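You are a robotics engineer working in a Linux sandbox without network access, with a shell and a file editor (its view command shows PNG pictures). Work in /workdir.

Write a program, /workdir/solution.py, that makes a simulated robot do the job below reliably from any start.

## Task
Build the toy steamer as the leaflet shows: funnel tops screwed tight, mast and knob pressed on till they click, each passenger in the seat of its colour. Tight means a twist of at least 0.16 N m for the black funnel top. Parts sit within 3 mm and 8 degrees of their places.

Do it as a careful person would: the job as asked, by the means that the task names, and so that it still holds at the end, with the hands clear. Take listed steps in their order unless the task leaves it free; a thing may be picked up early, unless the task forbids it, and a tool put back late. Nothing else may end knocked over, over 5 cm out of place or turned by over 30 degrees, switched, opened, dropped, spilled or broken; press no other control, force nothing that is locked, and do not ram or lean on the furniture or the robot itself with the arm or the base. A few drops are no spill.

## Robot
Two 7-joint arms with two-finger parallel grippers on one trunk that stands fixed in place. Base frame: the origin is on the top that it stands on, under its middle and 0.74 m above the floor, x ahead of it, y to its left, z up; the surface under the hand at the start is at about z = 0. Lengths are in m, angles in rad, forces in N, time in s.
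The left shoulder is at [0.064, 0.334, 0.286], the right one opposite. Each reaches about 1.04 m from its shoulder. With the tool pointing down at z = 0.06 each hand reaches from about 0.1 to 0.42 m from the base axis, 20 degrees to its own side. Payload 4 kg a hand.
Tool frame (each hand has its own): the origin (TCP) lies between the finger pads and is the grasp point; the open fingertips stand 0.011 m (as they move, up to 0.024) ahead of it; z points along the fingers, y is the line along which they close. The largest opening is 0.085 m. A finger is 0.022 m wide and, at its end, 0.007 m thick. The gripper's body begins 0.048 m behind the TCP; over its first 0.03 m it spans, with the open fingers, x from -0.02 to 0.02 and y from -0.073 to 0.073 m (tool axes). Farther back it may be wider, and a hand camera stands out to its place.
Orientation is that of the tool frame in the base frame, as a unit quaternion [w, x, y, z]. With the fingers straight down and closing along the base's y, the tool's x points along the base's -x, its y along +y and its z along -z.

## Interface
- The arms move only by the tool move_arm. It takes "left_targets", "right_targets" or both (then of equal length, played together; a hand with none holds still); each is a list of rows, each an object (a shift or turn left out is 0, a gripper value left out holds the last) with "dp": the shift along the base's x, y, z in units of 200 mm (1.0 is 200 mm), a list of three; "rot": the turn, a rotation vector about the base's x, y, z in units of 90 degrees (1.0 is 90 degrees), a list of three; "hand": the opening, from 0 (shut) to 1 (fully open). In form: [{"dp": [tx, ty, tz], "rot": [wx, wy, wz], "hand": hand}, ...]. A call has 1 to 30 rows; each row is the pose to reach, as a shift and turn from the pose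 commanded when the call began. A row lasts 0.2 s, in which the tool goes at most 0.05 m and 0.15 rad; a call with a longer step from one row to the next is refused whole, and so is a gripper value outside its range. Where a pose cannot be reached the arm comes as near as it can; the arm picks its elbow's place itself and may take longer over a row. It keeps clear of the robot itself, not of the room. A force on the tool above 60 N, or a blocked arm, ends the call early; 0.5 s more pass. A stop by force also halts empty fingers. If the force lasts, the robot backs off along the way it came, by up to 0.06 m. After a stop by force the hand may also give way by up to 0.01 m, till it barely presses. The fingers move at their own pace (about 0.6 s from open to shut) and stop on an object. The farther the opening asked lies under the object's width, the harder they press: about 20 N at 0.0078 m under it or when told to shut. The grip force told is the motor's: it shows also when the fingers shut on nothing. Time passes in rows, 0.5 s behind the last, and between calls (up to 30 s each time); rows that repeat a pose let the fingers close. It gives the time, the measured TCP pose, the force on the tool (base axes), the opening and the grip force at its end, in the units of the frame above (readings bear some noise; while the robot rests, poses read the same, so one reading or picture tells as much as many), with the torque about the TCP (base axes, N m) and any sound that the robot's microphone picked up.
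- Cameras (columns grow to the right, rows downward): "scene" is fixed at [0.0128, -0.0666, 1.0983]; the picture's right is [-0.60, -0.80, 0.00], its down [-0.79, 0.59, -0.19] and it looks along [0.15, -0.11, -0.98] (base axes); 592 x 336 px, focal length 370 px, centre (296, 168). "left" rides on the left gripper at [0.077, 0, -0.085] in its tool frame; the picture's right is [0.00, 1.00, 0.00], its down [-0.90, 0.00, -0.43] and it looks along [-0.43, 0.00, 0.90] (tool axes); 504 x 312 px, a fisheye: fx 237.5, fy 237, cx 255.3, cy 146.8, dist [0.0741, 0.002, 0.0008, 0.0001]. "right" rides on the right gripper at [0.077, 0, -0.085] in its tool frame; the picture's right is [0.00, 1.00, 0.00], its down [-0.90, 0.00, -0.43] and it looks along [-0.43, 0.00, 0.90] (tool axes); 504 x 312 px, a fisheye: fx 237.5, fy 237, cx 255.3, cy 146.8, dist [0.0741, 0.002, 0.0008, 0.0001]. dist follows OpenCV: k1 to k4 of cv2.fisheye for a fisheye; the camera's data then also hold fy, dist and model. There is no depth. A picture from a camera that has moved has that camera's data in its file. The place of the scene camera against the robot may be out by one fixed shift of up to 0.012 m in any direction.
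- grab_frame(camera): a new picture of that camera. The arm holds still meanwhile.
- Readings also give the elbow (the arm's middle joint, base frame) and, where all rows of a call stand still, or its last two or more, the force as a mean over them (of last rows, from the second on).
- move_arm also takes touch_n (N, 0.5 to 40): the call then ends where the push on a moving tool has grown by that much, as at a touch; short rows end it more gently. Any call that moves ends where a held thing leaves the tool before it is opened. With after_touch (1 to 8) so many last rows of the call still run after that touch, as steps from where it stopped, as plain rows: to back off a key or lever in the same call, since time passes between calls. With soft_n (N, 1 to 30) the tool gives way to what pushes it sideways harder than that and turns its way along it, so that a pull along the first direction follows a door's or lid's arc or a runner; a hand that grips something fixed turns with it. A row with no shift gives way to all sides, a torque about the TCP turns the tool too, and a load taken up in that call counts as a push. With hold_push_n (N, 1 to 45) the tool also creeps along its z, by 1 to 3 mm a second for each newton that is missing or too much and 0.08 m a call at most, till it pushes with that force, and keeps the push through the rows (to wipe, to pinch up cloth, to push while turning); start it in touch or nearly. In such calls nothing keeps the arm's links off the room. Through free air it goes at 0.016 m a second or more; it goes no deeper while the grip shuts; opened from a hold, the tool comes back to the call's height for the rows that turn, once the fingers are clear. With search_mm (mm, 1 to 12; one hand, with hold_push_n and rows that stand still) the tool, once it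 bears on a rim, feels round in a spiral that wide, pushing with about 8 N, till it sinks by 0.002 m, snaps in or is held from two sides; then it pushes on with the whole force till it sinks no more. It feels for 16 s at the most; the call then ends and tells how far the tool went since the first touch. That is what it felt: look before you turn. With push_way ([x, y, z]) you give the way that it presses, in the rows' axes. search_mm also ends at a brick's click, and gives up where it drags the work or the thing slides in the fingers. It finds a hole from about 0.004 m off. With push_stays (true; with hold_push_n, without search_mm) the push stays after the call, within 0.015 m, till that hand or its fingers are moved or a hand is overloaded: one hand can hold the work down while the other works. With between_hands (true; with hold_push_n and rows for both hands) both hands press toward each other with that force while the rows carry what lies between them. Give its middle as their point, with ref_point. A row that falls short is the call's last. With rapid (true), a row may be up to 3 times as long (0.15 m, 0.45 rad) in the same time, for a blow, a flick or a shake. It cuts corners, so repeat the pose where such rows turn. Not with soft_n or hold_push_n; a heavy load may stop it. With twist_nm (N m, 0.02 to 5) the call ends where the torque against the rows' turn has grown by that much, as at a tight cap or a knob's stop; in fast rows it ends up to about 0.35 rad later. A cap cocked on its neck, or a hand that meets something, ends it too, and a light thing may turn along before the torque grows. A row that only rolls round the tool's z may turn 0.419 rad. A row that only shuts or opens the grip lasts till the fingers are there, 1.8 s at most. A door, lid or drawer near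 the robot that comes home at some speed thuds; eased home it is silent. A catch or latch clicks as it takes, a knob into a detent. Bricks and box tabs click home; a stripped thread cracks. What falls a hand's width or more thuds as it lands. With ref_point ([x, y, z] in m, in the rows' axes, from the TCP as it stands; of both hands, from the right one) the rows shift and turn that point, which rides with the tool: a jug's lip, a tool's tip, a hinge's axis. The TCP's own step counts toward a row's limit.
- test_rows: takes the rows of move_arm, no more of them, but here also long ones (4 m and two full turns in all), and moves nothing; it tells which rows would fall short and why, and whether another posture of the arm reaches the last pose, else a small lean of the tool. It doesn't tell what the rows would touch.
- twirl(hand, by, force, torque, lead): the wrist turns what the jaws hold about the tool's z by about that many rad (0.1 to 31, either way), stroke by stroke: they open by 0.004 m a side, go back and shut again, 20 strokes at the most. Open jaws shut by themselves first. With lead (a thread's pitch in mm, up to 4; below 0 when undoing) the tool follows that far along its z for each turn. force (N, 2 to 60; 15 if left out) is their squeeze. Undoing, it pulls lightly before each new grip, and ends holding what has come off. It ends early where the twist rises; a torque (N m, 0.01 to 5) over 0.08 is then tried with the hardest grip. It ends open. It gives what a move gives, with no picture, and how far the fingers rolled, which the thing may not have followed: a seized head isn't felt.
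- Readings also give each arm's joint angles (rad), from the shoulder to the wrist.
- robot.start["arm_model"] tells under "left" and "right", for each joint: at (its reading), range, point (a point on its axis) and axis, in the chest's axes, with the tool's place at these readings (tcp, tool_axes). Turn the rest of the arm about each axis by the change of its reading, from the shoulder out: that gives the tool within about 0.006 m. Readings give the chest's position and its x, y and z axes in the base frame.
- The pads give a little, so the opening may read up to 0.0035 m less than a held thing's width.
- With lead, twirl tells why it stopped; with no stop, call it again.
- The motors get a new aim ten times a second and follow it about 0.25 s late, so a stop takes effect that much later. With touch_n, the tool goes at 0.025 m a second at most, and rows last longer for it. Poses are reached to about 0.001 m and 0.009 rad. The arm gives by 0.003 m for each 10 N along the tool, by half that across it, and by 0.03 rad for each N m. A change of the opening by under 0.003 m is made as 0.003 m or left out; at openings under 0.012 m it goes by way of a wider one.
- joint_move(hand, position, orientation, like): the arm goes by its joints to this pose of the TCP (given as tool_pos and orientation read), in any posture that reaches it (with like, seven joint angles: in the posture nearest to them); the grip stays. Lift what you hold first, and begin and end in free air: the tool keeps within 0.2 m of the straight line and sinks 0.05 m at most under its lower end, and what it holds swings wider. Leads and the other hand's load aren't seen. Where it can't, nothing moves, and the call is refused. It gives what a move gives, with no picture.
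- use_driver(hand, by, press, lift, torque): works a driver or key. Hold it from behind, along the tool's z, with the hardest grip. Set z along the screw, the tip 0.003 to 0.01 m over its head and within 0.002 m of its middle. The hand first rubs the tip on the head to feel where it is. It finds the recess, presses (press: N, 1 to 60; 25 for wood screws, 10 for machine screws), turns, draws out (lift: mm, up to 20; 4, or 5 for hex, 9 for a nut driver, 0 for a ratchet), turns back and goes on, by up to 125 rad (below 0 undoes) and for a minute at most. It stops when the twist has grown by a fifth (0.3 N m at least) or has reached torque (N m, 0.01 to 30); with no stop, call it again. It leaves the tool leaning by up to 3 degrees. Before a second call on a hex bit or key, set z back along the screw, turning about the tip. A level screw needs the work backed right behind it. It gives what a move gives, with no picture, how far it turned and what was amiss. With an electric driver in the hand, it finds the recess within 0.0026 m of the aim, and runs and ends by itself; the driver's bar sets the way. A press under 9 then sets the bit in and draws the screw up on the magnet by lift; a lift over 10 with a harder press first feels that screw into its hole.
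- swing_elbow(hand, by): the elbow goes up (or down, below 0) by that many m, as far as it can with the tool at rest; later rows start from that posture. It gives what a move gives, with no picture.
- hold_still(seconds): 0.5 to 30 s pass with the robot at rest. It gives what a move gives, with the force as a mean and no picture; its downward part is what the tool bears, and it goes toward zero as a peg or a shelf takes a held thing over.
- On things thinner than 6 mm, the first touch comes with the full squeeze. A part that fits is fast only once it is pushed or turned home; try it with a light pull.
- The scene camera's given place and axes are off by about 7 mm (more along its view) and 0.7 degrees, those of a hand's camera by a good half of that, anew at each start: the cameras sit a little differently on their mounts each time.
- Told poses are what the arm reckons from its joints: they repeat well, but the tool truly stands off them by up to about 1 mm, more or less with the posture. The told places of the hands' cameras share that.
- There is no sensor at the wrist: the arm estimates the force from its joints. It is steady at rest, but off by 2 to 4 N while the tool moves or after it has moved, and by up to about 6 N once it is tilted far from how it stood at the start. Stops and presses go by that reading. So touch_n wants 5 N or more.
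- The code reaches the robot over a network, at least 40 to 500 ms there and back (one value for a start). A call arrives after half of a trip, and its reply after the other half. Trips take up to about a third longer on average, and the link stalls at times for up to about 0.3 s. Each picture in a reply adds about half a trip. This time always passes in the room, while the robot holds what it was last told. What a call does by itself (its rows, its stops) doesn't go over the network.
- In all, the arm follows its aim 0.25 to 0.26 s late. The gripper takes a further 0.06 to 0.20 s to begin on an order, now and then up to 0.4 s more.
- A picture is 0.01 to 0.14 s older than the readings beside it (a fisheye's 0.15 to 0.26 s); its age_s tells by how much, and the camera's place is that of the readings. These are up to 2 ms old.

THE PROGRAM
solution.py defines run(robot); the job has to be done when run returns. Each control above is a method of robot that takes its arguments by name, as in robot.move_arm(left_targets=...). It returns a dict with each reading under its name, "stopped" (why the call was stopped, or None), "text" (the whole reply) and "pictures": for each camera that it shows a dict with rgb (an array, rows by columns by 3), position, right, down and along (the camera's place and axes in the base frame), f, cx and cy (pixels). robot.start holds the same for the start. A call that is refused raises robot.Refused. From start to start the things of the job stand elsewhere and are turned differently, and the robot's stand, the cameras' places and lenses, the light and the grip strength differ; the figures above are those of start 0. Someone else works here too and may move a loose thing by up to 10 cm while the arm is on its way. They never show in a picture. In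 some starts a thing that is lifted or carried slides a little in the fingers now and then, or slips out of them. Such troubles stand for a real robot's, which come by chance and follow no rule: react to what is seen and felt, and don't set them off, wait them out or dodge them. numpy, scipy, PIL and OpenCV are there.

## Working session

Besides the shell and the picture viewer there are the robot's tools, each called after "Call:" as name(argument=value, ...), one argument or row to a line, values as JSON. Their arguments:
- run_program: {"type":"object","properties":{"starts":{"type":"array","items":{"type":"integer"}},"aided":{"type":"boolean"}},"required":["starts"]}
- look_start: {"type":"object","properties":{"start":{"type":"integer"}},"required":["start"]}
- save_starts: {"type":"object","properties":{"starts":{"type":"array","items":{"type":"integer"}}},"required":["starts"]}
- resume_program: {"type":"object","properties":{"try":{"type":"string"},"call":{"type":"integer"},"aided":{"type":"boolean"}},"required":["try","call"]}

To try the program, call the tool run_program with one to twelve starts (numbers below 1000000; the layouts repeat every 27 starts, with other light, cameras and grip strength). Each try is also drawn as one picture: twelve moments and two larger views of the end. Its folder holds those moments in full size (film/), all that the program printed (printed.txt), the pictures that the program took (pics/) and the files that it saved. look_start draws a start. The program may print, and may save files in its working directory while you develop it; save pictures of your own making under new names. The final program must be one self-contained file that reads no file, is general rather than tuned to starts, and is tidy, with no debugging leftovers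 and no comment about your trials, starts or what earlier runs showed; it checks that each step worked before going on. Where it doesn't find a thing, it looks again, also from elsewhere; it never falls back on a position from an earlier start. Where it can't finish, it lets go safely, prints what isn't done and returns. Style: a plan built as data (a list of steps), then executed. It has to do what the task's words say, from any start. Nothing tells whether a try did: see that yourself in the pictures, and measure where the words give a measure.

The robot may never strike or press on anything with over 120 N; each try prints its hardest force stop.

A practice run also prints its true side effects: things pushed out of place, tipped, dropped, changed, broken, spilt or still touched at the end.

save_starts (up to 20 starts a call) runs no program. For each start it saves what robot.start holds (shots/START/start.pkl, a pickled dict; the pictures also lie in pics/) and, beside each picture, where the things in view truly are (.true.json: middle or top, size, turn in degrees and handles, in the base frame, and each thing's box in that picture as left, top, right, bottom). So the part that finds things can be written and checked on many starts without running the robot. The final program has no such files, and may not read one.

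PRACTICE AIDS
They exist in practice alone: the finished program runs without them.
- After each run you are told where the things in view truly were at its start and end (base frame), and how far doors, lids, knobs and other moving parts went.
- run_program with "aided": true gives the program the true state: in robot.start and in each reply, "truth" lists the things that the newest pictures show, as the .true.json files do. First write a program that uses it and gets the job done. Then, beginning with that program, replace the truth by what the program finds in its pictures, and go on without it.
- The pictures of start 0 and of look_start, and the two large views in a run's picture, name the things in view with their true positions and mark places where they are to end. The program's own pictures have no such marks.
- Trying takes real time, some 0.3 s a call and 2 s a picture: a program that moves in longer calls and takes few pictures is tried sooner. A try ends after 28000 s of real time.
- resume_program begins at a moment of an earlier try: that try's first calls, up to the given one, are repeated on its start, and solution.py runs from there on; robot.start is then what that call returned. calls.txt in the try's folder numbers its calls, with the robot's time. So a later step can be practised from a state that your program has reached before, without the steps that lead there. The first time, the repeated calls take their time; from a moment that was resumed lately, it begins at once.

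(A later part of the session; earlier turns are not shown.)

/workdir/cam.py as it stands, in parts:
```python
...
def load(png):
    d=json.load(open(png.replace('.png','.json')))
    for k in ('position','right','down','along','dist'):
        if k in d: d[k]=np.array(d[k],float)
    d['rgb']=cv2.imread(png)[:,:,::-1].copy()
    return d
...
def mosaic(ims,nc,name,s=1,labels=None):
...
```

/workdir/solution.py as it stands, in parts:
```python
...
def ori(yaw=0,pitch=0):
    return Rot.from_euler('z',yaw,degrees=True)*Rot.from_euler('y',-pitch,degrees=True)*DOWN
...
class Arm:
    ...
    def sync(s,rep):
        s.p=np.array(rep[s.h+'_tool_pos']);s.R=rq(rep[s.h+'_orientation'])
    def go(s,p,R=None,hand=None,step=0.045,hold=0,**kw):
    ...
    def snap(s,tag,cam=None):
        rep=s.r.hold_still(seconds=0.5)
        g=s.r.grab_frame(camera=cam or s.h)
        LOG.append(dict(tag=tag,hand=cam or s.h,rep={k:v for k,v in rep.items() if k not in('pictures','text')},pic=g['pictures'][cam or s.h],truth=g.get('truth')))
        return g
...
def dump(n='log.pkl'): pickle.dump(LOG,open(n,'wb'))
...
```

```bash
cd /workdir; cat src/c_vision.py; cat dv.py t1.py lib0.py
```

```text
# ---------------------------------------------------------------- pictures

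def ramp(values, low, high):
    return np.clip((values - low) / (high - low), 0, 1)


# colour: (hue, hue tolerance, least saturation, greatest saturation)
HUES = {"red": (0, 13, 0.42, 2), "orange": (26, 10, 0.66, 2), "yellow": (49, 9, 0.5, 2),
        "green": (125, 32, 0.4, 2), "blue": (217, 18, 0.3, 2), "purple": (276, 26, 0.25, 2),
        "wood": (37, 18, 0.14, 0.8), "table": (125, 45, 0.1, 0.42)}


class View:
    """A picture of a hand's camera, with the camera's pose and what the hand covers of it."""

    def __init__(self, picture, opening, correction=np.eye(4), held=None):
        self.rgb = np.asarray(picture["rgb"], np.float32)
        self.focal = np.array([picture["f"], picture.get("fy", picture["f"])])
        self.centre = np.array([picture["cx"], picture["cy"]])
        self.distortion = np.asarray(picture["dist"], float)
        axes = np.array([picture["right"], picture["down"], picture["along"]]).T
        self.told = shift(*picture["position"])
        self.told[:3, :3] = Rotation.from_matrix(axes).as_matrix()
        self.tool = self.told @ inverse(CAMERA_MOUNT)
        self.camera = self.told @ correction
        self.opening, self.held = opening, held
        self.colours = {}

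    def pixels(self, points):
        """Where points in the camera's own axes show."""
        off_axis = norm(points[..., :2]) + 1e-12
        angle = np.arctan2(off_axis, points[..., 2])
        bent = angle * np.polyval([*self.distortion[::-1], 1], angle ** 2)
        return self.centre + self.focal * points[..., :2] * (bent / off_axis)[..., None]

    def project(self, points):
        return self.pixels(moved(inverse(self.camera), points))

    def mask(self, bodies):
        """Which pixels are clear of the picture's rim and of these bodies in the tool frame."""
        rows, columns = self.rgb.shape[:2]
        free = np.zeros((rows, columns), np.uint8)
        cv2.circle(free, tuple(self.centre.astype(int).tolist()), int(1.1 * self.focal[0]), 1, -1)
        for solid, pose in bodies:
            outline = self.project(moved(self.tool @ pose, solid.edges[0]))
            cv2.fillConvexPoly(free, cv2.convexHull(np.round(outline).astype(np.int32)), 0)
        return cv2.erode(free, np.ones((7, 7), np.uint8), borderValue=0).astype(np.float32)

    @cached_property
    def clear(self):
        bodies = [(solid, np.eye(4)) for solid in hand_shape(self.opening).solids[:SEEN_OF_HAND]]
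        if self.held:
            bodies += [(solid, self.held.pose) for solid in self.held.shape.solids]
        return self.mask(bodies)

    @cached_property
    def clear_in_hand(self):
        return self.mask([(solid, np.eye(4)) for solid in hand_shape(self.opening).solids[6:SEEN_OF_HAND]])

    @cached_property
    def hsv(self):
        return cv2.split(cv2.cvtColor(cv2.GaussianBlur(self.rgb, (0, 0), 0.8) / 255, cv2.COLOR_RGB2HSV))

    def colour(self, name):
        """How well each pixel agrees with a colour, or with any of a tuple of colours, from 0 to 1."""
        if name not in self.colours:
            hue, saturation, value = self.hsv
            if isinstance(name, tuple):
                match = np.max([self.colour(one) for one in name], axis=0)
            elif name == "striped":
                match = cv2.dilate(self.colour(("red", "white")), np.ones((3, 3)))
            elif name == "white":
                match = ramp(saturation, 0.3, 0.18) * ramp(value, 0.3, 0.42) * (1 - self.colour("table"))
            elif name == "black":
                match = np.maximum(ramp(value, 0.33, 0.22), ramp(value, 0.68, 0.5) * ramp(saturation, 0.3, 0.2)
                                   * (1 - self.colour("table")))
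            else:
                middle, spread, least, most = HUES[name]
                match = (ramp(np.abs(wrapped(hue - middle, 360)), 1.3 * spread, 0.8 * spread) * ramp(value, 0.05, 0.1)
                         * ramp(saturation, 0.8 * least, 1.1 * least) * ramp(saturation, 1.1 * most, 0.9 * most))
            self.colours[name] = match.astype(np.float32)
        return self.colours[name]

    @cached_property
    def grain(self):
        """The direction of the edges as a doubled angle, of length 1 on strong edges."""
        smooth = cv2.GaussianBlur(self.rgb, (0, 0), 1.0)
        gx, gy = (cv2.Sobel(smooth, -1, dx, 1 - dx, scale=1 / 8) for dx in (1, 0))
        xx, yy, xy = (gx * gx).sum(2), (gy * gy).sum(2), (gx * gy).sum(2)
        return np.dstack([xx - yy, 2 * xy]) / (xx + yy + 30)[..., None]

    def edges(self, pixels, normals, contrast, reach):
        """How far along its normal the nearest clear edge lies from each pixel, and how strong that is."""
        steps = np.arange(-reach - 1, reach + 1.01, 0.25)
        line = pixels[:, None] + steps[:, None] * normals[:, None]
        aside = (normals[:, ::-1] * [1, -1])[:, None]
        profile = sum(sample(self.rgb, line + k * aside, cv2.INTER_CUBIC) for k in (-1, 0, 1)) / 3
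        slope, steps = (profile[:, :-6] - profile[:, 6:]) / 1.5, steps[4:-4]
        strength = np.where(contrast.any(1)[:, None], (slope * contrast[:, None]).sum(2), norm(slope))
        before, here, after = strength[:, :-2], strength[:, 1:-1], strength[:, 2:]
        peaks = np.where((here >= before) & (here > after), here, 0).clip(0)
        best = np.arange(len(pixels)), np.argmax(np.sqrt(peaks) * np.exp(-0.5 * (steps / reach) ** 2), axis=1)
        bend = np.minimum(before[best] - 2 * here[best] + after[best], -1e-6)
        return steps[best[1]] + 0.125 * np.clip((before[best] - after[best]) / bend, -1, 1), peaks[best]


def sample(image, pixels, method=cv2.INTER_LINEAR):
    """The image's values at pixels, 0 outside it."""
    grid = np.asarray(pixels, np.float32)
    if grid.size == 0:
        return np.zeros(grid.shape[:-1] + image.shape[2:], np.float32)
    values = cv2.remap(image, grid if grid.ndim == 3 else grid[None], None, method)
    return values if grid.ndim == 3 else values[0]


# ---------------------------------------------------------------- fitting shapes to pictures

@dataclass(eq=False)
class Thing:
    shape: Shape
    pose: np.ndarray

    @property
    def position(self):
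        return self.pose[:3, 3]

    @property
    def middle(self):
        return moved(self.pose, self.shape.middle)


@dataclass
class Sight:
    """A shape in one view, and the other things that may hide it there."""
    view: View
    shape: Shape
    others: list = field(default_factory=list)
    in_hand: bool = False

    def shown(self, points, pose):
        """Which of the shape's points the picture shows."""
        world = moved(pose, points)
        clear = self.view.clear_in_hand if self.in_hand else self.view.clear
        shown = sample(clear, self.view.project(world)) > 0.99
        for other in self.others:
            back = inverse(other.pose)
            eye = moved(back, self.view.camera[:3, 3])
            shown[shown] = ~other.shape.hides(moved(back, world[shown]), eye, 1.5 * MM)
        return shown

    def contour(self, pose):
        """The contour's points that show, their pixels, normals and contrasts; and what share of all they are."""
        in_camera = inverse(self.view.camera) @ pose
        points, tangents, outward, contrast = self.shape.contour(inverse(in_camera)[:3, 3])
        pixels = self.view.pixels(moved(in_camera, points))
        along, out = (self.view.pixels(moved(in_camera, points + MM * way)) - pixels for way in (tangents, outward))
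        normals = unit(along[:, ::-1] * [1, -1])
        normals *= np.where((normals * out).sum(1) < 0, -1, 1)[:, None]
        shown = self.shown(points, pose)
        return points[shown], pixels[shown], normals[shown], contrast[shown], shown.mean()

    def measure(self, pose, reach):
        """Contour points with the pixels of the edges found beside them, their normals and weights."""
        points, pixels, normals, contrast, _ = self.contour(pose)
        if not len(points):
            return points, pixels, normals, np.zeros(0)
        offsets, strength = self.view.edges(pixels, normals, contrast, reach)
        apart = pixels[None] - pixels[:, None]
        across = np.abs((apart * normals[:, None]).sum(2))
        crowded = ((across > 0.7) & (across < 2.8) & (norm(apart) < across + 1) & (np.abs(normals @ normals.T) > 0.9))
        weights = ramp(strength, 4, 12) * np.where(crowded.any(1), 0.15, 1)
        return points, pixels + offsets[:, None] * normals, normals, weights

    def agreement(self, pose):
        """The shares of the contour that shows, of that which lies on edges, and of the skin in its colour."""
        _, pixels, normals, contrast, share = self.contour(pose)
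        if len(pixels) < 12:
            return 0.0, 0.0, 0.0
        offsets, strength = self.view.edges(pixels, normals, contrast, 2.0)
        aligned = (sample(self.view.grain, pixels) * doubled(normals)).sum(1) > 0.1
        on_edges = np.mean(ramp(np.abs(offsets), 1.6, 0.6) * ramp(strength, 2, 6) * aligned)
        points, faces, colours = self.shape.skin
        eye = moved(inverse(pose), self.view.camera[:3, 3])
        shown = ((unit(eye - points) * faces).sum(1) > 0.3) & ~self.shape.hides(points, eye, -0.2 * MM)
        shown &= self.shown(points, pose)
        spots = self.view.project(moved(pose, points))
        match = [sample(self.view.colour(name), spots[shown & (colours == name)]) for name in set(colours)]
        return share, on_edges, np.concatenate(match).mean() if shown.any() else 0.0

    def slide(self, pose, shifts):
        """Of the pose under each of these shifts, the one whose contour lies best on edges, and its score."""
        points, _, normals, _, share = self.contour(pose)
        if len(points) < 12:
            return pose, 0.0
        every = max(1, len(points) // 80)
        pixels = self.view.project(moved(pose, points[::every]) + shifts[:, None])
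        scores = (sample(self.view.grain, pixels) * doubled(normals[::every])).sum(2).mean(1)
        scores -= 0.05 * norm(shifts) / norm(shifts).max()
        return shift(*shifts[scores.argmax()]) @ pose, scores.max() * min(1, 2 * share)


def doubled(normals):
    return np.c_[normals[:, 0] ** 2 - normals[:, 1] ** 2, 2 * normals[:, 0] * normals[:, 1]]


def square(half, step, axes=(0, 1)):
    line = np.arange(-round(half / step), round(half / step) + 1) * step
    shifts = np.zeros((len(line) ** 2, 3))
    shifts[:, list(axes)] = list(product(line, line))
    return shifts


EDGE_NOISE = 0.6


def adjust(sights, poses_of, spreads, reaches, start=None):
    """Finds the parameters, each expected at 0 within its spread, that lay the sights' contours on the edges.

    poses_of gives the shape's pose in each sight for some parameters. Returns them and their uncertainties.
    """
    spreads = np.asarray(spreads, float)
    free = np.flatnonzero(spreads)
    values = np.zeros(len(spreads)) if start is None else np.array(start, float)
    for reach in reaches:
        found = [sight.measure(pose, reach) for sight, pose in zip(sights, poses_of(values))]
        trust = np.concatenate([weights for *_, weights in found])

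        def errors(trial):
            return np.concatenate([((sight.view.project(moved(pose, points)) - pixels) * normals).sum(1)
                                   for sight, pose, (points, pixels, normals, _) in zip(sights, poses_of(trial), found)])

        error = errors(values)
        slopes = np.array([(errors(values + 1e-5 * step) - error) / 1e-5 for step in np.eye(len(values))[free]]).T
        change = np.zeros(len(free))
        for _ in range(5):
            weights = trust / (1 + ((error + slopes @ change) / (0.3 * reach)) ** 2) / EDGE_NOISE ** 2
            stiffness = slopes.T @ (weights[:, None] * slopes) + np.diag(spreads[free] ** -2)
            change = -np.linalg.solve(stiffness, slopes.T @ (weights * error) + values[free] / spreads[free] ** 2)
        values[free] += change
    doubts = np.zeros(len(values))
    doubts[free] = np.sqrt(np.diag(np.linalg.inv(stiffness)))
    return values, doubts


@dataclass
class Match:
    """A fitted pose and how well the picture bears it out."""
    pose: np.ndarray
    shown: float
    on_edges: float
    in_colour: float

    @property
    def score(self):
        return (self.on_edges + 0.6 * self.in_colour) * min(1, 0.5 + self.shown)

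    @property
    def good(self):
        return self.shown > 0.1 and self.on_edges > 0.5 and self.in_colour > 0.4


def fit(sight, pose, spreads, reaches=(3, 2, 1.5, 1.5)):
    """Refines a pose; the spreads say how freely it may shift along and turn about the base's axes."""
    middle = sight.shape.middle
    change, _ = adjust([sight], lambda values: [nudged(pose, values, middle)], spreads, reaches)
    pose = nudged(pose, change, middle)
    return Match(pose, *sight.agreement(pose))


def resting(shape, pose, lift=0.0):
    """The spreads of a thing that rests on a level surface."""
    spins_freely = shape.period == 0 and abs(pose[2, 2]) > 0.9
    return [0.02, 0.02, lift, 0, 0, 0 if spins_freely else 0.2]


def track(sight, pose, lift=0.0):
    """Finds a resting thing within a few mm of where it is expected."""
    pose, _ = sight.slide(pose, square(6 * MM, 1 * MM))
    reaches = (6, 4, 3, 2, 1.5, 1.5) if sight.shape.radius > 0.1 else (3, 2, 1.5, 1.5)
    return fit(sight, pose, resting(sight.shape, pose, lift), reaches)


def probes(shape, attitude):
    """Spots that show the shape's colours from any place above it, and spots around it that don't."""
    points, normals, colours = shape.skin
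    every = max(1, len(points) // 60)
    names = tuple(sorted(set(colours)))
    eye = moved(inverse(attitude), 10 * UP)
    upward = np.flatnonzero((normals @ attitude[2, :3] > 0.7) & ~shape.hides(points, eye, -0.2 * MM))
    upward = upward[::max(1, len(upward) // 40)]
    inside = moved(attitude, (points - 2.5 * MM * normals)[::every])
    tops = moved(attitude, points[upward])
    rim = cv2.convexHull(moved(attitude, shape.corners)[:, :2].astype(np.float32))[:, 0]
    side = np.roll(rim, -1, axis=0) - rim
    marks = np.linspace(0, norm(side).sum(), 25)[:-1] + 1e-4
    edge = np.searchsorted(np.cumsum(norm(side)), marks)
    around = rim[edge] + unit(side[edge]) * (marks - np.cumsum(norm(side))[edge] + norm(side[edge]))[:, None]
    around = level(around + unit(side[edge][:, ::-1] * [1, -1]) * max(4 * MM, shape.radius / 20), np.median(tops[:, 2]))
    return ([(spot, names, 0.5 / len(inside)) for spot in inside]
            + [(spot, name, 0.5 / len(tops)) for spot, name in zip(tops, colours[upward])]
            + [(spot, names, -0.5 / len(around)) for spot in around])


def proposals(sight, attitudes, area, most):
    """Poses inside the area (x0, x1, y0, y1) at which the picture shows the shape's colours, the best first."""
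    shape, view = sight.shape, sight.view
    step = max(2 * MM, shape.radius / 45)
    cell, rim = 6, int((shape.radius + shape.height) / step) + 6
    counts = [int(np.ceil((area[i + 1] - area[i]) / step / cell)) * cell for i in (0, 2)]
    lines = [area[2 * i] + step * np.arange(-rim, counts[i] + rim) for i in (0, 1)]
    ground = np.stack(np.meshgrid(*lines, indexing="ij"), axis=-1)
    pixels, maps, found = {}, {}, []
    for attitude in attitudes:
        spots = probes(shape, attitude)
        span = np.pi if shape.period == 0 and abs(attitude[2, 2]) < 0.5 else 0
        span = shape.period if abs(attitude[2, 2]) > 0.5 else 2 * np.pi
        reach = max(norm(spot[:2]) for spot, _, _ in spots)
        for yaw in np.linspace(0, span, max(1, int(span * reach / step / 3)), endpoint=False):
            spun, score = turn(z=yaw), np.zeros(counts, np.float32)
            for spot, name, weight in spots:
                height = round(spot[2] / (2 * step))
                if height not in pixels:
                    pixels[height] = view.project(np.dstack([ground, np.full(ground.shape[:2], 2 * step * height)]))
                if (height, name) not in maps:
                    match = view.clear * view.colour(name) + 0.3 * (1 - view.clear)
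                    maps[height, name] = sample(match - 0.3, pixels[height]) + 0.3
                i, j = np.round(spun[:2, :2] @ spot[:2] / step).astype(int) + rim
                score += weight * maps[height, name][i:i + counts[0], j:j + counts[1]]
            cells = score.reshape(counts[0] // cell, cell, -1, cell).swapaxes(1, 2).reshape(counts[0] // cell, -1, cell ** 2)
            for i, j in zip(*np.nonzero(cells.max(2) > 0.3)):
                di, dj = divmod(cells[i, j].argmax(), cell)
                found.append((cells[i, j].max(), ground[rim + cell * i + di, rim + cell * j + dj], spun @ attitude))
    found.sort(key=lambda entry: -entry[0])
    return [shift(*place) @ attitude for _, place, attitude in found[:most]]


def search(sight, attitudes, area, count=1, lift=0.0):
    """Finds up to so many things of a shape that rest in the area in one of these attitudes."""
    shape = sight.shape
    faint = "wood" in shape.skin[2] and shape.radius < 0.05
    poses = proposals(sight, attitudes, area, 1500 if faint else 25 if shape.radius > 0.1 else 100 * count)
    slid = sorted((sight.slide(pose, square(7.5 * MM, 1.5 * MM)) for pose in poses), key=lambda entry: -entry[1])
    tried, matches = [], []
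    for pose, score in slid:
        if score < 0.2 or len(tried) >= 4 + 2 * count:
            break
        if all(norm(pose[:3, 3] - old[:3, 3]) > 5 * MM or norm(rotation_between(pose, old)) > 0.3 for old in tried):
            tried.append(pose)
            matches.append(track(sight, pose, lift))
    chosen = []
    for match in sorted((match for match in matches if match.good), key=lambda match: -match.score):
        if all(norm(moved(match.pose, shape.middle) - moved(old.pose, shape.middle)) > 15 * MM for old in chosen):
            chosen.append(match)
    return chosen[:count]


import pickle,sys,time,glob
import numpy as np
exec(''.join(open(f).read() for f in sorted(glob.glob('/workdir/src/[a-c]_*.py'))))
from cam import mosaic,save
np.set_printoptions(precision=2,suppress=True,linewidth=170)
def corr25(h):
    m=np.load('/workdir/cal25b.npy')[:12].reshape(2,6)[int(h=='right')]
    return shift(*m[:3])@turn(*-m[3:])
def mkview(l,held=None): return View(l['pic'],l['rep'][l['hand']+'_grip_width'],corr25(l['hand']),held)
def overlay(sight,pose,size=None,s=5,meas=False):
    v=sight.view;P,px,n,c,_=sight.contour(pose)
    allp=v.project(moved(pose,sight.shape.corners));ctr=(allp.min(0)+allp.max(0))/2
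    if size is None: half=(allp.max(0)-allp.min(0)).max()/2+8
    else: half=size/2
    s=300/(2*half) if s is None else s
    N=int(2*half*s);M=np.array([[s,0,N/2-s*ctr[0]],[0,s,N/2-s*ctr[1]]])
    im=cv2.warpAffine(v.rgb,M,(N,N),flags=cv2.INTER_CUBIC).clip(0,255).astype(np.uint8)
    for p in px: cv2.circle(im,tuple(np.round((M@[*p,1])*8).astype(int).tolist()),8,(255,0,255),-1,cv2.LINE_AA,3)
    return im
NOM=[(BOAT,.292,.124),(BOAT,.292,.207),(SALOON,.455,.195),(DECK,.37,.195),(CABIN,.292,.277),(FUNNEL,.225,.195),(FUNNEL,.225,.267),(BUOY,.225,.123),
 (WHEELHOUSE,.452,-.423),(BAND,.378,-.423),(BAND,.304,-.423),(TOP,.452,-.495),(TOP,.378,-.495),(KNOB,.304,-.495),(MAST,.452,-.567),(BASKET,.378,-.567),
 (PASSENGERS['green'],.304,-.567),(PASSENGERS['yellow'],.23,-.423),(PASSENGERS['purple'],.23,-.495),(PASSENGERS['blue'],.23,-.567)]
def nompose(sh,x,y): return shift(x,y,0.013 if sh is DECK else 0.005)@turn(z=-np.pi/2)
from dv import *
L=pickle.load(open('runs/005_start25/log.pkl','rb'))
ims=[]
for k,vs in [(0,(18,21,11)),(2,(15,20)),(4,(17,11,21)),(7,(18,21)),(8,(23,28,22)),(11,(26,30)),(13,(26,30)),(14,(30,23)),(16,(26,28)),(15,(26,30)),(3,(21,))]:
    sh,x,y=NOM[k]
    for i in vs:
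        v=mkview(L[i]);s=Sight(v,sh);m=track(s,nompose(sh,x,y))
        print(sh.name,i,(m.pose[:3,3]-nompose(sh,x,y)[:3,3])*1000,round(heading(m.pose)/DEG,1),np.array([m.shown,m.on_edges,m.in_colour]))
        ims.append(overlay(s,m.pose,s=None))
mosaic(ims,6,'v/a.png')
import numpy as np, pickle
from scipy.spatial.transform import Rotation as Rot
DOWN=Rot.from_quat([0,1,0,0])
def rq(q): return Rot.from_quat([q[1],q[2],q[3],q[0]])
def ori(yaw=0,pitch=0):
    return Rot.from_euler('z',yaw,degrees=True)*Rot.from_euler('y',-pitch,degrees=True)*DOWN
LOG=[]
class Arm:
    def __init__(s,robot,h):
        s.r=robot;s.h=h;s.last=robot.start;s.sync(robot.start)
    def sync(s,rep):
        s.p=np.array(rep[s.h+'_tool_pos']);s.R=rq(rep[s.h+'_orientation'])
    def go(s,p,R=None,hand=None,step=0.045,hold=0,**kw):
        p=np.array(p,float);R=s.R if R is None else R
        d=p-s.p;w=(R*s.R.inv()).as_rotvec()
        n=int(max(1,np.ceil(np.linalg.norm(d)/step),np.ceil(np.linalg.norm(w)/0.14)))
        rows=[dict(dp=list(d*min(n,i+1)/n/0.2),rot=list(w*min(n,i+1)/n/(np.pi/2))) for i in range(n+hold)]
        if hand is not None:
            for r in rows:r['hand']=hand
        rep=s.r.move_arm(**{s.h+'_targets':rows},**kw)
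        s.p=p;s.R=R;s.last=rep
        e=np.array(rep[s.h+'_tool_pos'])-p
        ea=np.degrees((rq(rep[s.h+'_orientation'])*R.inv()).magnitude())
        print(s.h,'go',np.round(p,4),'err',np.round(e*1000,1),round(ea,2),'F',rep[s.h+'_ft_force'],'w',rep[s.h+'_grip_width'],rep['stopped'],np.round(rep[s.h+'_joint angles'],2))
        if rep['stopped'] or np.linalg.norm(e)>0.004: s.sync(rep); print('   ',rep['text'].split('\nt:')[0][:300])
        return rep
    def cam_at(s,c,R):
        return s.go(np.array(c)-R.apply([0.077,0,-0.085]),R)
    def snap(s,tag,cam=None):
        rep=s.r.hold_still(seconds=0.5)
        g=s.r.grab_frame(camera=cam or s.h)
        LOG.append(dict(tag=tag,hand=cam or s.h,rep={k:v for k,v in rep.items() if k not in('pictures','text')},pic=g['pictures'][cam or s.h],truth=g.get('truth')))
        return g
    def look(s,tag,t,dist,yaw,pitch,aim=0):
        R=ori(yaw,pitch);a=np.radians(25.4+pitch-aim)
        d=Rot.from_euler('z',yaw,degrees=True).apply([np.sin(a),0,-np.cos(a)])
        s.cam_at(np.array(t)-d*dist,R);return s.snap(tag)
def dump(n='log.pkl'): pickle.dump(LOG,open(n,'wb'))
```

```bash
cd /workdir; cat solution.py; ls runs runs/006_start25; tail -5 runs/006_start25/calls.txt; tail -30 runs/006_start25/printed.txt; cat cam.py
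```

```text
import numpy as np, pickle
from scipy.spatial.transform import Rotation as Rot
DOWN=Rot.from_quat([0,1,0,0])
def rq(q): return Rot.from_quat([q[1],q[2],q[3],q[0]])
def ori(yaw=0,pitch=0):
    return Rot.from_euler('z',yaw,degrees=True)*Rot.from_euler('y',-pitch,degrees=True)*DOWN
LOG=[]
class Arm:
    def __init__(s,robot,h):
        s.r=robot;s.h=h;s.last=robot.start;s.sync(robot.start)
    def sync(s,rep):
        s.p=np.array(rep[s.h+'_tool_pos']);s.R=rq(rep[s.h+'_orientation'])
    def go(s,p,R=None,hand=None,step=0.045,hold=0,**kw):
        p=np.array(p,float);R=s.R if R is None else R
        d=p-s.p;w=(R*s.R.inv()).as_rotvec()
        n=int(max(1,np.ceil(np.linalg.norm(d)/step),np.ceil(np.linalg.norm(w)/0.14)))
        rows=[dict(dp=list(d*min(n,i+1)/n/0.2),rot=list(w*min(n,i+1)/n/(np.pi/2))) for i in range(n+hold)]
        if hand is not None:
            for r in rows:r['hand']=hand
        rep=s.r.move_arm(**{s.h+'_targets':rows},**kw)
        s.p=p;s.R=R;s.last=rep
        e=np.array(rep[s.h+'_tool_pos'])-p
        ea=np.degrees((rq(rep[s.h+'_orientation'])*R.inv()).magnitude())
        print(s.h,'go',np.round(p,4),'err',np.round(e*1000,1),round(ea,2),'F',rep[s.h+'_ft_force'],'w',rep[s.h+'_grip_width'],rep['stopped'],np.round(rep[s.h+'_joint angles'],2))
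        if rep['stopped'] or np.linalg.norm(e)>0.004: s.sync(rep); print('   ',rep['text'].split('\nt:')[0][:300])
        return rep
    def cam_at(s,c,R):
        return s.go(np.array(c)-R.apply([0.077,0,-0.085]),R)
    def snap(s,tag,cam=None):
        rep=s.r.hold_still(seconds=0.5)
        g=s.r.grab_frame(camera=cam or s.h)
        LOG.append(dict(tag=tag,hand=cam or s.h,rep={k:v for k,v in rep.items() if k not in('pictures','text')},pic=g['pictures'][cam or s.h],truth=g.get('truth')))
        return g
    def look(s,tag,t,dist,yaw,pitch,aim=0):
        R=ori(yaw,pitch);a=np.radians(25.4+pitch-aim)
        d=Rot.from_euler('z',yaw,degrees=True).apply([np.sin(a),0,-np.cos(a)])
        s.cam_at(np.array(t)-d*dist,R);return s.snap(tag)
def dump(n='log.pkl'): pickle.dump(LOG,open(n,'wb'))
import time
def run(robot):
    L=Arm(robot,'left');R=Arm(robot,'right')
    try:
        L.go([0.33,0.02,0.2],ori(90),hand=0.35)
        R.go([0.33,-0.3,0.27],ori(90))
        R.look('grip',[0.33,0.02,0.3],0.24,90,60,8)
        L.go(L.p,ori(180),hand=1);R.snap('grip')
        L.go(L.p,ori(180),hand=0.2);R.snap('grip')
        r=robot.test_rows(left_targets=[dict(dp=[0,0.2,0]),dict(dp=[-0.9,1.3,-0.6]),dict(dp=[0,0,0],rot=[0,0,1.5]),dict(dp=[0,0,0],rot=[0,0,2.5])]);print(r)
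        r=robot.test_rows(left_targets=[dict(dp=[0,0.2,0]),dict(dp=[0,0,0],rot=[0,0,-1.5])]);print(r)
        R.go([0.33,-0.3,0.3],ori(90));R.go([0.33,-0.55,0.3],ori(90))
        L.go([0.3,0.1,0.3],ori(90));L.go([0.3,0.1,0.25],ori(30))
        L.go([0.3,0.15,0.25],ori(150));L.look('pole',[0.05,0.05,0.05],0.33,170,15,10)
        L.go([0.3,0.15,0.25],ori(150))
        for d in ([0.0003,0,0],[0.0003,0,0],[0.0003,0,0],[0,0.0005,0],[0,0.0005,0],[-0.0005,0,0],[0,-0.0003,0],[0,0,-0.004],[0,0,-0.004],[0,0,0]):
            L.go(L.p+d)
        print(time.time())
    finally:
        dump()
runs:
002_start1
004_start0
005_start25
006_start25
007_start25

runs/006_start25:
calls.txt
film
film.png
log.pkl
pics
printed.txt
solution.py
239 350.2 s move_arm
240 351.5 s move_arm
241 352.5 s hold_still
242 352.6 s grab_frame
243 353.5 s move_arm
left_ft_force: [-0.2, 1.5, 0.9]
left_wrist_torque: [-0.29, -0.03, -0.08]
left_grip_width: 0.0381
left_gripper_force: 0.0
left_joint angles: [0.658, 0.087, 0.258, 1.967, -0.024, 1.089, -0.391]
left_elbow: [0.0939,
    >>  {}
   depth left band 24.6
t: 347.8
left_tool_pos: [0.3492, 0.1985, 0.2497]
left_orientation: [0.0, 1.0, 0.0, 0.0]
left_ft_force: [-0.4, 1.5, 0.9]
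left_mean force: [-0.28, 1.36, 0.89]
left_wrist_torque: [-0.3, -0.06, -0.08]
left_grip_width: 0.0381
left_gripper_force: 0.0
left_joint angles: [0.658, 0.087, 0.258, 1.967, -0.024, 1.089, -0.391]
left_elbow: [0.0939, 0.3111, 0.7049]
right_tool_pos: [0.2946, -0.1023, 0.1355]
right_orientation: [0.0, 1.0, 0.0, -0.001]
right_ft_force: [1.3, 0.4, 1.4]
right_mean force: [-0.14, 0.26, 6.6]
right_wrist_torque: [-0.26, 0.45, 0.4]
right_grip_width: 0.0279
right_gripper_force: 23.2
rig
   after search [-5.4 -0.3 -2.7]
right go [ 0.2946 -0.1023  0.1355] err [0.2 0.  0. ] 0.16 F [1.7, 0.4, 0.4] w 0.0381 None [ 0.47  0.34 -0.37  2.13  0.18  0.7  -0.96]
right go [ 0.2946 -0.1023  0.1855] err [0.2 0.2 0.1] 0.16 F [1.1, 0.0, 0.5] w 0.0381 None [ 0.44  0.23 -0.4   2.05  0.12  0.88 -0.9 ]
right go [ 0.2946 -0.1023  0.2   ] err [0.9 0.2 0.3] 0.16 F [0.3, 0.6, -0.2] w 0.0381 None [ 0.43  0.21 -0.4   2.02  0.1   0.93 -0.88]
import numpy as np, json, cv2
def load(png):
    d=json.load(open(png.replace('.png','.json')))
    for k in ('position','right','down','along','dist'):
        if k in d: d[k]=np.array(d[k],float)
    d['rgb']=cv2.imread(png)[:,:,::-1].copy()
    return d
def axes(p): return np.array([p['right'],p['down'],p['along']],float)
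def project(p,X):
    c=(np.asarray(X,float)-p['position'])@axes(p).T
    if p.get('model')=='fisheye':
        r=np.hypot(c[...,0],c[...,1])+1e-12; th=np.arctan2(r,c[...,2]); k=p['dist']; t2=th*th
        s=th*(1+t2*(k[0]+t2*(k[1]+t2*(k[2]+t2*k[3]))))/r
        return np.stack([p['cx']+p['f']*s*c[...,0],p['cy']+p['fy']*s*c[...,1]],-1)
    return np.stack([p['cx']+p['f']*c[...,0]/c[...,2],p['cy']+p['f']*c[...,1]/c[...,2]],-1)
def ray(p,uv):
    uv=np.asarray(uv,float)
    x=(uv[...,0]-p['cx'])/p['f']; y=(uv[...,1]-p['cy'])/p.get('fy',p['f'])
    if p.get('model')=='fisheye':
        rd=np.hypot(x,y)+1e-12; th=rd.copy(); k=p['dist']
        for _ in range(12):
            t2=th*th; th=rd/(1+t2*(k[0]+t2*(k[1]+t2*(k[2]+t2*k[3]))))
        d=np.stack([np.sin(th)*x/rd,np.sin(th)*y/rd,np.cos(th)],-1)
    else:
        d=np.stack([x,y,np.ones_like(x)],-1); d/=np.linalg.norm(d,axis=-1,keepdims=True)
    return d@axes(p)
def onz(p,uv,z):
    d=ray(p,uv); return p['position']+d*((z-p['position'][2])/d[...,2])[...,None]
def tri(obs):
    A=np.zeros((3,3));b=np.zeros(3)
    for p,uv in obs:
        d=ray(p,uv);M=np.eye(3)-np.outer(d,d);A+=M;b+=M@p['position']
    X=np.linalg.solve(A,b)
    return X,[np.linalg.norm(project(p,X)-uv) for p,uv in obs]
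def ortho(p,o,u,v,nu,nv,res):
    a,b=np.meshgrid(np.arange(nu)*res,np.arange(nv)*res)
    X=np.asarray(o)+a[...,None]*np.asarray(u)+b[...,None]*np.asarray(v)
    uv=project(p,X).astype(np.float32)
    return cv2.remap(p['rgb'],uv[...,0],uv[...,1],cv2.INTER_CUBIC)
def save(n,im,s=1):
    if s!=1: im=cv2.resize(im,None,fx=s,fy=s,interpolation=cv2.INTER_CUBIC)
    cv2.imwrite(n,im[:,:,::-1])
def mosaic(ims,nc,name,s=1,labels=None):
    ims=[cv2.resize(np.ascontiguousarray(i),None,fx=s,fy=s,interpolation=cv2.INTER_CUBIC) if s!=1 else i.copy() for i in ims]
    if labels is not None:
        for i,l in zip(ims,labels): cv2.putText(i,str(l),(4,16),0,0.55,(255,0,255),2)
    H=max(i.shape[0] for i in ims);W=max(i.shape[1] for i in ims)
    nr=-(-len(ims)//nc);o=np.zeros((nr*H,nc*W,3),np.uint8)
    for k,i in enumerate(ims): o[k//nc*H:k//nc*H+i.shape[0],k%nc*W:k%nc*W+i.shape[1]]=i
    save(name,o)
```

View /workdir/start0/pics/000_scene.png

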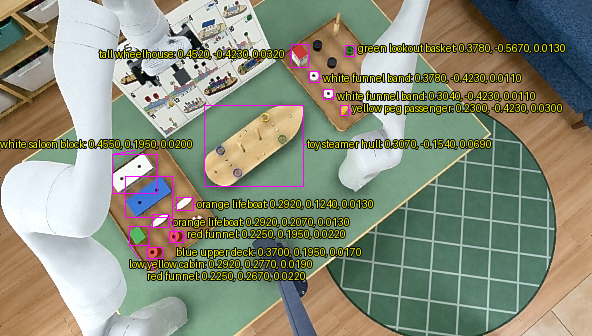

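```bash
cd /workdir; tail -n +40 runs/006_start25/solution.py
```

```text
def hp(u,v): return np.array([0.3+v/1000,-0.15-u/1000])
def show(rep): print('    >>',rep['text'].split('\nt:')[0][:400].replace('\n',' | ') if not rep['text'].startswith('t:') else '', {k:v for k,v in rep.items() if 'sound' in k or 'heard' in k})
def pick(A,name,xy,foot,w,h,yaw,pitch=0,safe=0.2):
    R=ori(yaw,pitch);z=R.apply([0,0,1])
    tcp=np.array([xy[0],xy[1],foot+h])-z*tip(w)
    A.go([tcp[0],tcp[1],safe],R,hand=min(1,(w+0.024)/0.085))
    A.go(tcp+[0,0,0.07],R);A.snap('pre_'+name)
    A.go(tcp+[0,0,0.01],R);A.go(tcp,R,step=0.005)
    r=A.go(tcp,R,hand=(w-0.009)/0.085);print('   grip',name,r[A.h+'_grip_width'],r[A.h+'_gripper_force'])
    A.go(tcp+[0,0,0.02],R,step=0.01);A.snap('hand_'+name)
    A.go([tcp[0],tcp[1],safe],R)
    return R.inv().apply(np.array([xy[0],xy[1],foot])-tcp)
def place(A,name,off,uv,seat,entry,w,yaw,pitch=0,safe=0.2,release=True):
    R=ori(yaw,pitch);xy=hp(*uv);tcp=np.array([xy[0],xy[1],seat])-R.apply(off)
    A.go([tcp[0],tcp[1],safe],R)
    hov=tcp+[0,0,entry-seat+0.004]
    A.go(hov,R,step=0.02);A.snap('hover_'+name)
    r=A.go(tcp-[0,0,0.003],R,step=0.004,touch_n=6);show(r)
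    dz=r[A.h+'_tool_pos'][2]-tcp[2];print('   depth left',name,round(dz*1000,1))
    if dz>0.002:
        r=A.r.move_arm(**{A.h+'_targets':[{}]*3},hold_push_n=8,search_mm=3,push_way=[0,0,-1]);print(r['text'][:600]);A.sync(r)
        print('   after search',np.round((A.p-tcp)*1000,1))
    A.snap('seat_'+name)
    if release:
        A.go(A.p,R,hand=(w+0.008)/0.085)
        A.go(A.p+[0,0,0.05],R,step=0.02);A.snap('done_'+name)
        A.go([A.p[0],A.p[1],safe],R)
def run(robot):
    L=Arm(robot,'left');R=Arm(robot,'right')
    try:
        L.go([0.35,0.0,0.25],ori(90))
        o=pick(L,'boat',(0.292,0.124),0.005,0.019,0.004,90);place(L,'boat',o,(-18,44),0.040,0.047,0.019,90)
        o=pick(L,'boat',(0.292,0.207),0.005,0.019,0.004,90);place(L,'boat',o,(-18,-44),0.040,0.047,0.019,90)
        o=pick(L,'saloon',(0.455,0.195),0.005,0.054,0.019,90);place(L,'saloon',o,(-18,0),0.040,0.138,0.054,90)
        o=pick(L,'deck',(0.37,0.195),0.013,0.058,-0.004,90);place(L,'deck',o,(-18,0),0.070,0.138,0.058,90)
        L.go([0.3,0.1,0.22],ori(180))
        o=pick(L,'cabin',(0.292,0.277),0.005,0.042,0.012,270);place(L,'cabin',o,(-104,0),0.040,0.05,0.042,270)
        L.go([0.35,0.2,0.25],ori(180))
        R.go([0.4,-0.45,0.25],ori(90))
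        o=pick(R,'house',(0.452,-0.423),0.005,0.042,0.028,90,safe=0.22);place(R,'house',o,(68,0),0.040,0.05,0.042,90,safe=0.22)
        R.go([0.4,-0.5,0.25],ori(90))
        o=pick(L,'funnel',(0.225,0.195),0.005,0.03,0.014,180,10);place(L,'funnel',o,(12,0),0.078,0.138,0.03,180,10)
        o=pick(L,'funnel',(0.225,0.267),0.005,0.03,0.014,180,15);place(L,'funnel',o,(-48,0),0.078,0.138,0.03,180,15)
        L.go([0.35,0.2,0.25],ori(180))
        o=pick(R,'band',(0.378,-0.423),0.005,0.03,0.002,180);place(R,'band',o,(12,0),0.112,0.138,0.03,180)
        o=pick(R,'band',(0.304,-0.423),0.005,0.03,0.002,180);place(R,'band',o,(-48,0),0.112,0.138,0.03,180)
    finally:
        dump()
```

View /workdir/runs/006_start25/film.png

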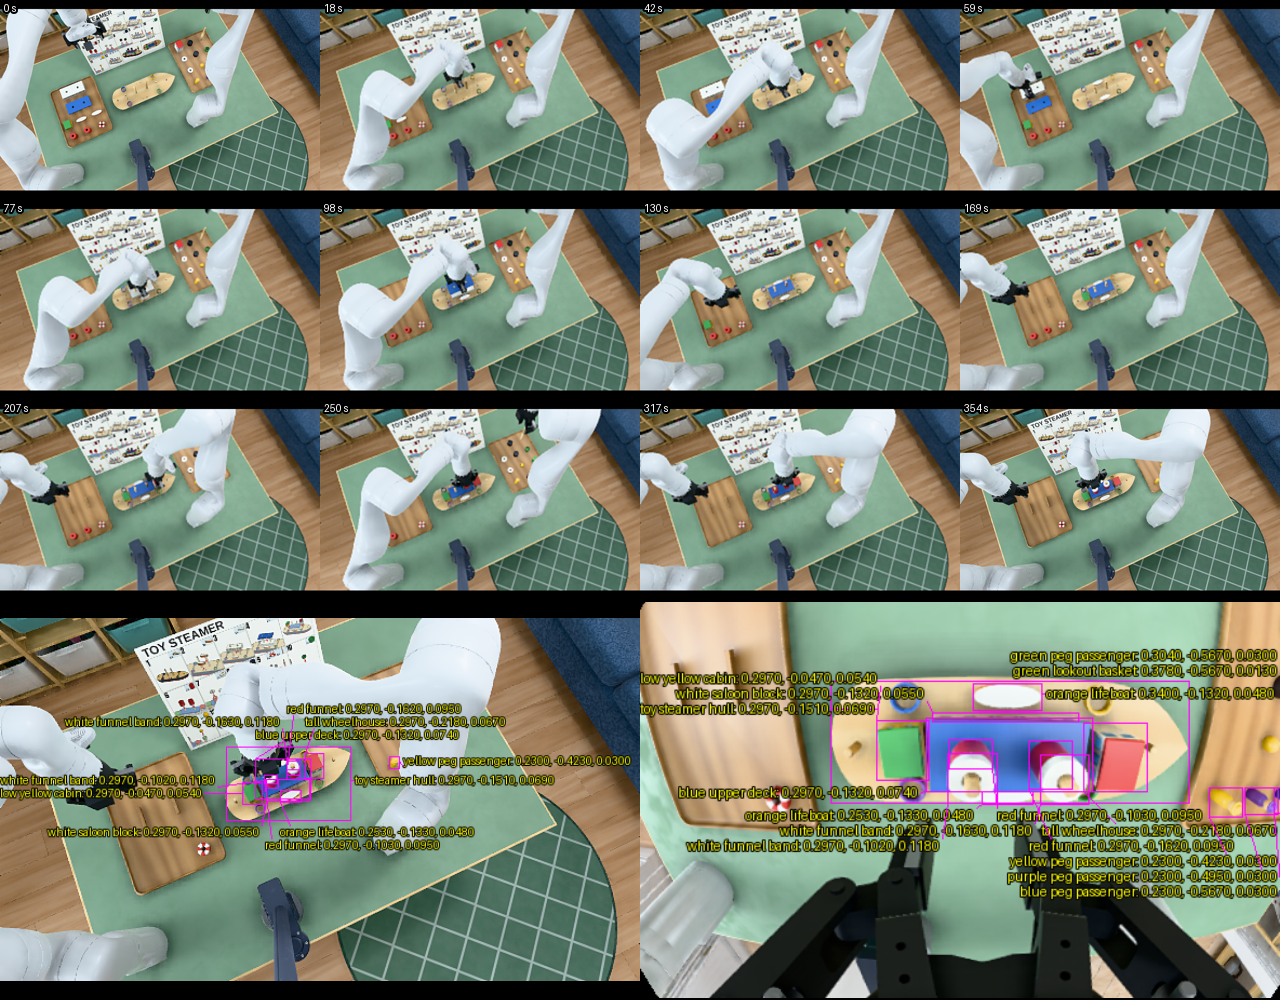

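```bash
cd /workdir; head -n 39 runs/006_start25/solution.py | tail -3; cat > ex_common.py <<'EOF'
def hp(u,v): return np.array([0.297+v/1000,-0.1505-u/1000])
def show(rep): print('    >>',rep['text'].split('\nt:')[0][:600].replace('\n',' | ') if not rep['text'].startswith('t:') else '', {k:v for k,v in rep.items() if not k.startswith(('left','right','chest','text','pictures','truth'))})
def pick(A,name,xy,foot,w,h,yaw,pitch=0,safe=0.2):
    R=ori(yaw,pitch);z=R.apply([0,0,1])
    tcp=np.array([xy[0],xy[1],foot+h])-z*tip(w)
    A.go([tcp[0],tcp[1],safe],R,hand=min(1,(w+0.024)/0.085))
    A.go(tcp+[0,0,0.07],R);A.snap('pre_'+name)
    A.go(tcp+[0,0,0.01],R);A.go(tcp,R,step=0.005)
    r=A.go(tcp,R,hand=(w-0.009)/0.085);print('   grip',name,r[A.h+'_grip_width'],r[A.h+'_gripper_force'])
    A.go(tcp+[0,0,0.02],R,step=0.01);A.snap('hand_'+name)
    A.go([tcp[0],tcp[1],safe],R)
    return R.inv().apply(np.array([xy[0],xy[1],foot])-tcp)
def place(A,name,off,uv,seat,entry,w,yaw,pitch=0,safe=0.2,release=True,search=True):
    R=ori(yaw,pitch);xy=hp(*uv);tcp=np.array([xy[0],xy[1],seat])-R.apply(off)
    A.go([tcp[0],tcp[1],safe],R)
    hov=tcp+[0,0,entry-seat+0.004]
    A.go(hov,R,step=0.02);A.snap('hover_'+name)
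    r=A.go(tcp-[0,0,0.003],R,step=0.004,touch_n=6);show(r)
    dz=r[A.h+'_tool_pos'][2]-tcp[2];print('   depth left',name,round(dz*1000,1))
    if dz>0.002 and search:
        r=A.r.move_arm(**{A.h+'_targets':[{}]*3},hold_push_n=8,search_mm=3,push_way=[0,0,-1]);show(r);A.sync(r)
        print('   after search',np.round((A.p-tcp)*1000,1))
    A.snap('seat_'+name)
    if release: leave(A,name,w,safe)
    return tcp
def leave(A,name,w,safe):
    A.go(A.p,A.R,hand=(w+0.008)/0.085)
    A.go(A.p+[0,0,0.05],A.R,step=0.02);A.snap('done_'+name)
    A.go([A.p[0],A.p[1],safe],A.R)
def brief(A,r):
    h=A.h;print('     pos',r[h+'_tool_pos'],'q',r[h+'_orientation'],'F',r[h+'_ft_force'],'T',r[h+'_wrist_torque'],'w',r[h+'_grip_width'],r[h+'_gripper_force'],r[h+'_joint angles'])
EOF
(head -n 39 runs/006_start25/solution.py; cat ex_common.py; cat <<'EOF'
def run(robot):
    L=Arm(robot,'left');R=Arm(robot,'right')
    try:
        o=pick(R,'top',(0.452,-0.495),0.005,0.03,0.004,180,safe=0.21);t=place(R,'top',o,(12,0),0.124,0.138,0.03,180,release=False,search=False,safe=0.21)
        for k in range(3):
            r=robot.twirl(hand='right',by=15,force=15,torque=0.2,lead=3);show(r);brief(R,r);R.sync(r);print('   depth',(R.p-t)*1000)
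            R.snap('twirl')
            if 'stop' in r['text'].split('\nt:')[0]: break
        R.go(R.p+[0,0,0.05],R.R);R.go(R.p,ori(180));R.snap('after')
    finally:
        dump()
EOF
) > solution.py; grep -n "def tip" solution.py
```

```text
        s.cam_at(np.array(t)-d*dist,R);return s.snap(tag)
def dump(n='log.pkl'): pickle.dump(LOG,open(n,'wb'))
def tip(w): return 0.011+np.sqrt(0.05712**2-(w/2-0.0049)**2)-0.043
39:def tip(w): return 0.011+np.sqrt(0.05712**2-(w/2-0.0049)**2)-0.043
```

Call:
resume_program(
  try="006_start25",
  call=243,
  aided=true,
)

```text
start 25: the program ran to its end; ended at 487 s after 28 calls; force stops 0; side effects: none; picture: runs/008_start25/film.png
truly, at the start (base frame, m): toy steamer hull middle [0.3, -0.15, 0.069], turned -90.0 degrees; orange lifeboat middle [0.292, 0.207, 0.013], turned -90.0 degrees; orange lifeboat middle [0.292, 0.124, 0.013], turned -90.0 degrees; white saloon block middle [0.455, 0.195, 0.02], turned -90.0 degrees; blue upper deck middle [0.37, 0.195, 0.017], turned -90.0 degrees; tall wheelhouse middle [0.452, -0.423, 0.032], turned -90.0 degrees; low yellow cabin middle [0.292, 0.277, 0.019], turned -90.0 degrees; red funnel middle [0.225, 0.267, 0.022], turned -90.0 degrees; white funnel band middle [0.378, -0.423, 0.011], turned -90.0 degrees; red funnel middle [0.225, 0.195, 0.022], turned -90.0 degrees; white funnel band middle [0.304, -0.423, 0.011], turned -90.0 degrees; green lookout basket middle [0.378, -0.567, 0.013], turned -90.0 degrees; green peg passenger middle [0.304, -0.567, 0.03], turned -90.0 degrees; yellow peg passenger middle [0.23, -0.423, 0.03], turned -90.0 degrees; purple peg passenger middle [0.23, -0.495, 0.03], turned -90.0 degrees; blue peg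 passenger middle [0.23, -0.567, 0.03], turned -90.0 degrees
truly, at the end (base frame, m): toy steamer hull middle [0.297, -0.151, 0.069], turned -90.0 degrees; orange lifeboat middle [0.254, -0.133, 0.048], turned -90.0 degrees; orange lifeboat middle [0.341, -0.133, 0.048], turned -90.0 degrees; white saloon block middle [0.297, -0.132, 0.055], turned -90.0 degrees; blue upper deck middle [0.297, -0.133, 0.074], turned -90.0 degrees; tall wheelhouse middle [0.297, -0.218, 0.067], turned -91.0 degrees; low yellow cabin middle [0.297, -0.047, 0.054], turned -87.0 degrees; red funnel middle [0.297, -0.103, 0.095], turned -90.0 degrees; white funnel band middle [0.297, -0.163, 0.118], turned -91.0 degrees; red funnel middle [0.297, -0.163, 0.095], turned -114.0 degrees; white funnel band middle [0.298, -0.103, 0.118], turned -67.0 degrees; green lookout basket middle [0.378, -0.567, 0.013], turned -90.0 degrees; green peg passenger middle [0.304, -0.567, 0.03], turned -90.0 degrees; yellow peg passenger middle [0.23, -0.423, 0.03], turned -90.0 degrees; purple peg passenger middle [0.23, -0.495, 0.03], turned -90.0 degrees; blue peg passenger middle [0.23, -0.567, 0.03], turned -90.0 degrees
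 -0.01  1.92  0.01  0.54  0.39]
   grip top 0.0299 19.5
right go [ 0.452  -0.495   0.0532] err [-0.2 -0.2 -0. ] 0.16 F [0.9, 0.6, 0.3] w 0.0299 None [-0.41  0.64 -0.01  1.91  0.01  0.59  0.39]
right go [ 0.452 -0.495  0.21 ] err [-0.8  0.2 -0.2] 0.26 F [1.6, 0.5, -1.2] w 0.0299 None [-0.41  0.37 -0.01  1.72  0.    1.05  0.39]
right go [ 0.297  -0.1625  0.21  ] err [-0.7  0.  -0.4] 0.11 F [1.7, -0.4, 1.5] w 0.0299 None [ 0.28  0.1  -0.36  2.11  0.04  0.94 -0.66]
right go [ 0.297  -0.1625  0.1702] err [-0.6 -0.2 -0.8] 0.16 F [1.3, -0.5, 1.5] w 0.0299 None [ 0.3   0.18 -0.36  2.18  0.09  0.79 -0.71]
right go [ 0.297  -0.1625  0.1492] err [-0.1 -0.2 11.2] 0.16 F [0.2, 1.3, 1.8] w 0.0299 stopped in row 4 (right hand): the force on the tool changed by as much as was asked; the commanded pose now lies on the row's line, as far along as the tool got [ 0.3   0.2  -0.35  2.2   0.1   0.76 -0.72]
    t: 371.2
left_tool_pos: [0.3492, 0.1988, 0.2494]
left_orientation: [0.0, 1.0, 0.0, 0.0]
left_ft_force: [-0.3, 1.5, 0.9]
left_wrist_torque: [-0.32, -0.05, -0.08]
left_grip_width: 0.0381
left_gripper_force: 0.0
left_joint angles: [0.658, 0.087, 0.258, 1.967, -0.024, 1.089, -0.391]
left_elbow: [0.094, 
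    >>  {'stopped': "stopped in row 4 (right hand): the force on the tool changed by as much as was asked; the commanded pose now lies on the row's line, as far along as the tool got", 't': 371.2, 'stopped in row 4 (right hand)': "the force on the tool changed by as much as was asked; the commanded pose now lies on the row's line, as far along as the tool got"}
   depth left top 8.2
    >>  {'stopped': None, 't': 434.5, 'fingers rolled': 14.661, 'strokes': 6}
     pos [0.2974, -0.1624, 0.1535] q [-0.001, -0.498, 0.867, 0.003] F [2.7, 0.2, 0.9] T [-0.25, 0.45, 0.27] w 0.0452 0.1 [0.73, 0.194, 0.147, 2.225, -0.052, 0.726, -2.646]
   depth [0.4        0.1        1.28003557]
    >>  {'stopped': 'the twist at the wrist rose to the torque asked for', 't': 482.7, 'fingers rolled': 4.8, 'strokes': 5}
     pos [0.2973, -0.1626, 0.1513] q [-0.002, 0.988, 0.153, 0.0] F [1.7, 0.5, 0.8] T [-0.34, 0.35, 0.14] w 0.0452 0.0 [0.384, 0.213, -0.258, 2.22, 0.077, 0.714, -0.389]
   depth [ 0.3        -0.1        -0.91996443]
right go [ 0.2973 -0.1626  0.2013] err [-0.3 -0.1  0.5] 0.16 F [-0.1, -0.2, 0.2] w 0.0452 None [ 0.36  0.11 -0.27  2.13  0.03  0.9  -0.34]
right go [ 0.2973 -0.1626  0.2013] err [-0.4  0.1  0.3] 0.11 F [2.3, 0.2, -1.1] w 0.0452 None [ 0.39  0.11 -0.24  2.13  0.03  0.91 -0.65]
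```

```bash
cd /workdir; ls runs runs/008_start25; tail -12 runs/008_start25/calls.txt; python -c "
import pickle
from cam import *
L=pickle.load(open('runs/008_start25/log.pkl','rb'))
print([l['tag'] for l in L]); print([ (t['name']) for t in (L[-1]['truth'] or [])])
mosaic([l['pic']['rgb'] for l in L],3,'v/a.png',labels=[l['tag'] for l in L])"
```

```text
runs:
002_start1
004_start0
005_start25
006_start25
007_start25
008_start25

runs/008_start25:
calls.txt
film
film.png
log.pkl
pics
printed.txt
solution.py
260 372.2 s hold_still
261 372.3 s grab_frame
262 434.5 s twirl
263 435.6 s hold_still
264 435.6 s grab_frame
265 482.7 s twirl
266 483.7 s hold_still
267 483.8 s grab_frame
268 484.9 s move_arm
269 486.0 s move_arm
270 487.1 s hold_still
271 487.1 s grab_frame
['pre_top', 'hand_top', 'hover_top', 'seat_top', 'twirl', 'twirl', 'after']
['toy steamer hull', 'orange lifeboat', 'orange lifeboat', 'white saloon block', 'blue upper deck', 'tall wheelhouse', 'low yellow cabin', 'red funnel', 'white funnel band', 'red funnel', 'white funnel band', 'green lookout basket', 'green peg passenger', 'yellow peg passenger', 'purple peg passenger', 'blue peg passenger']
```

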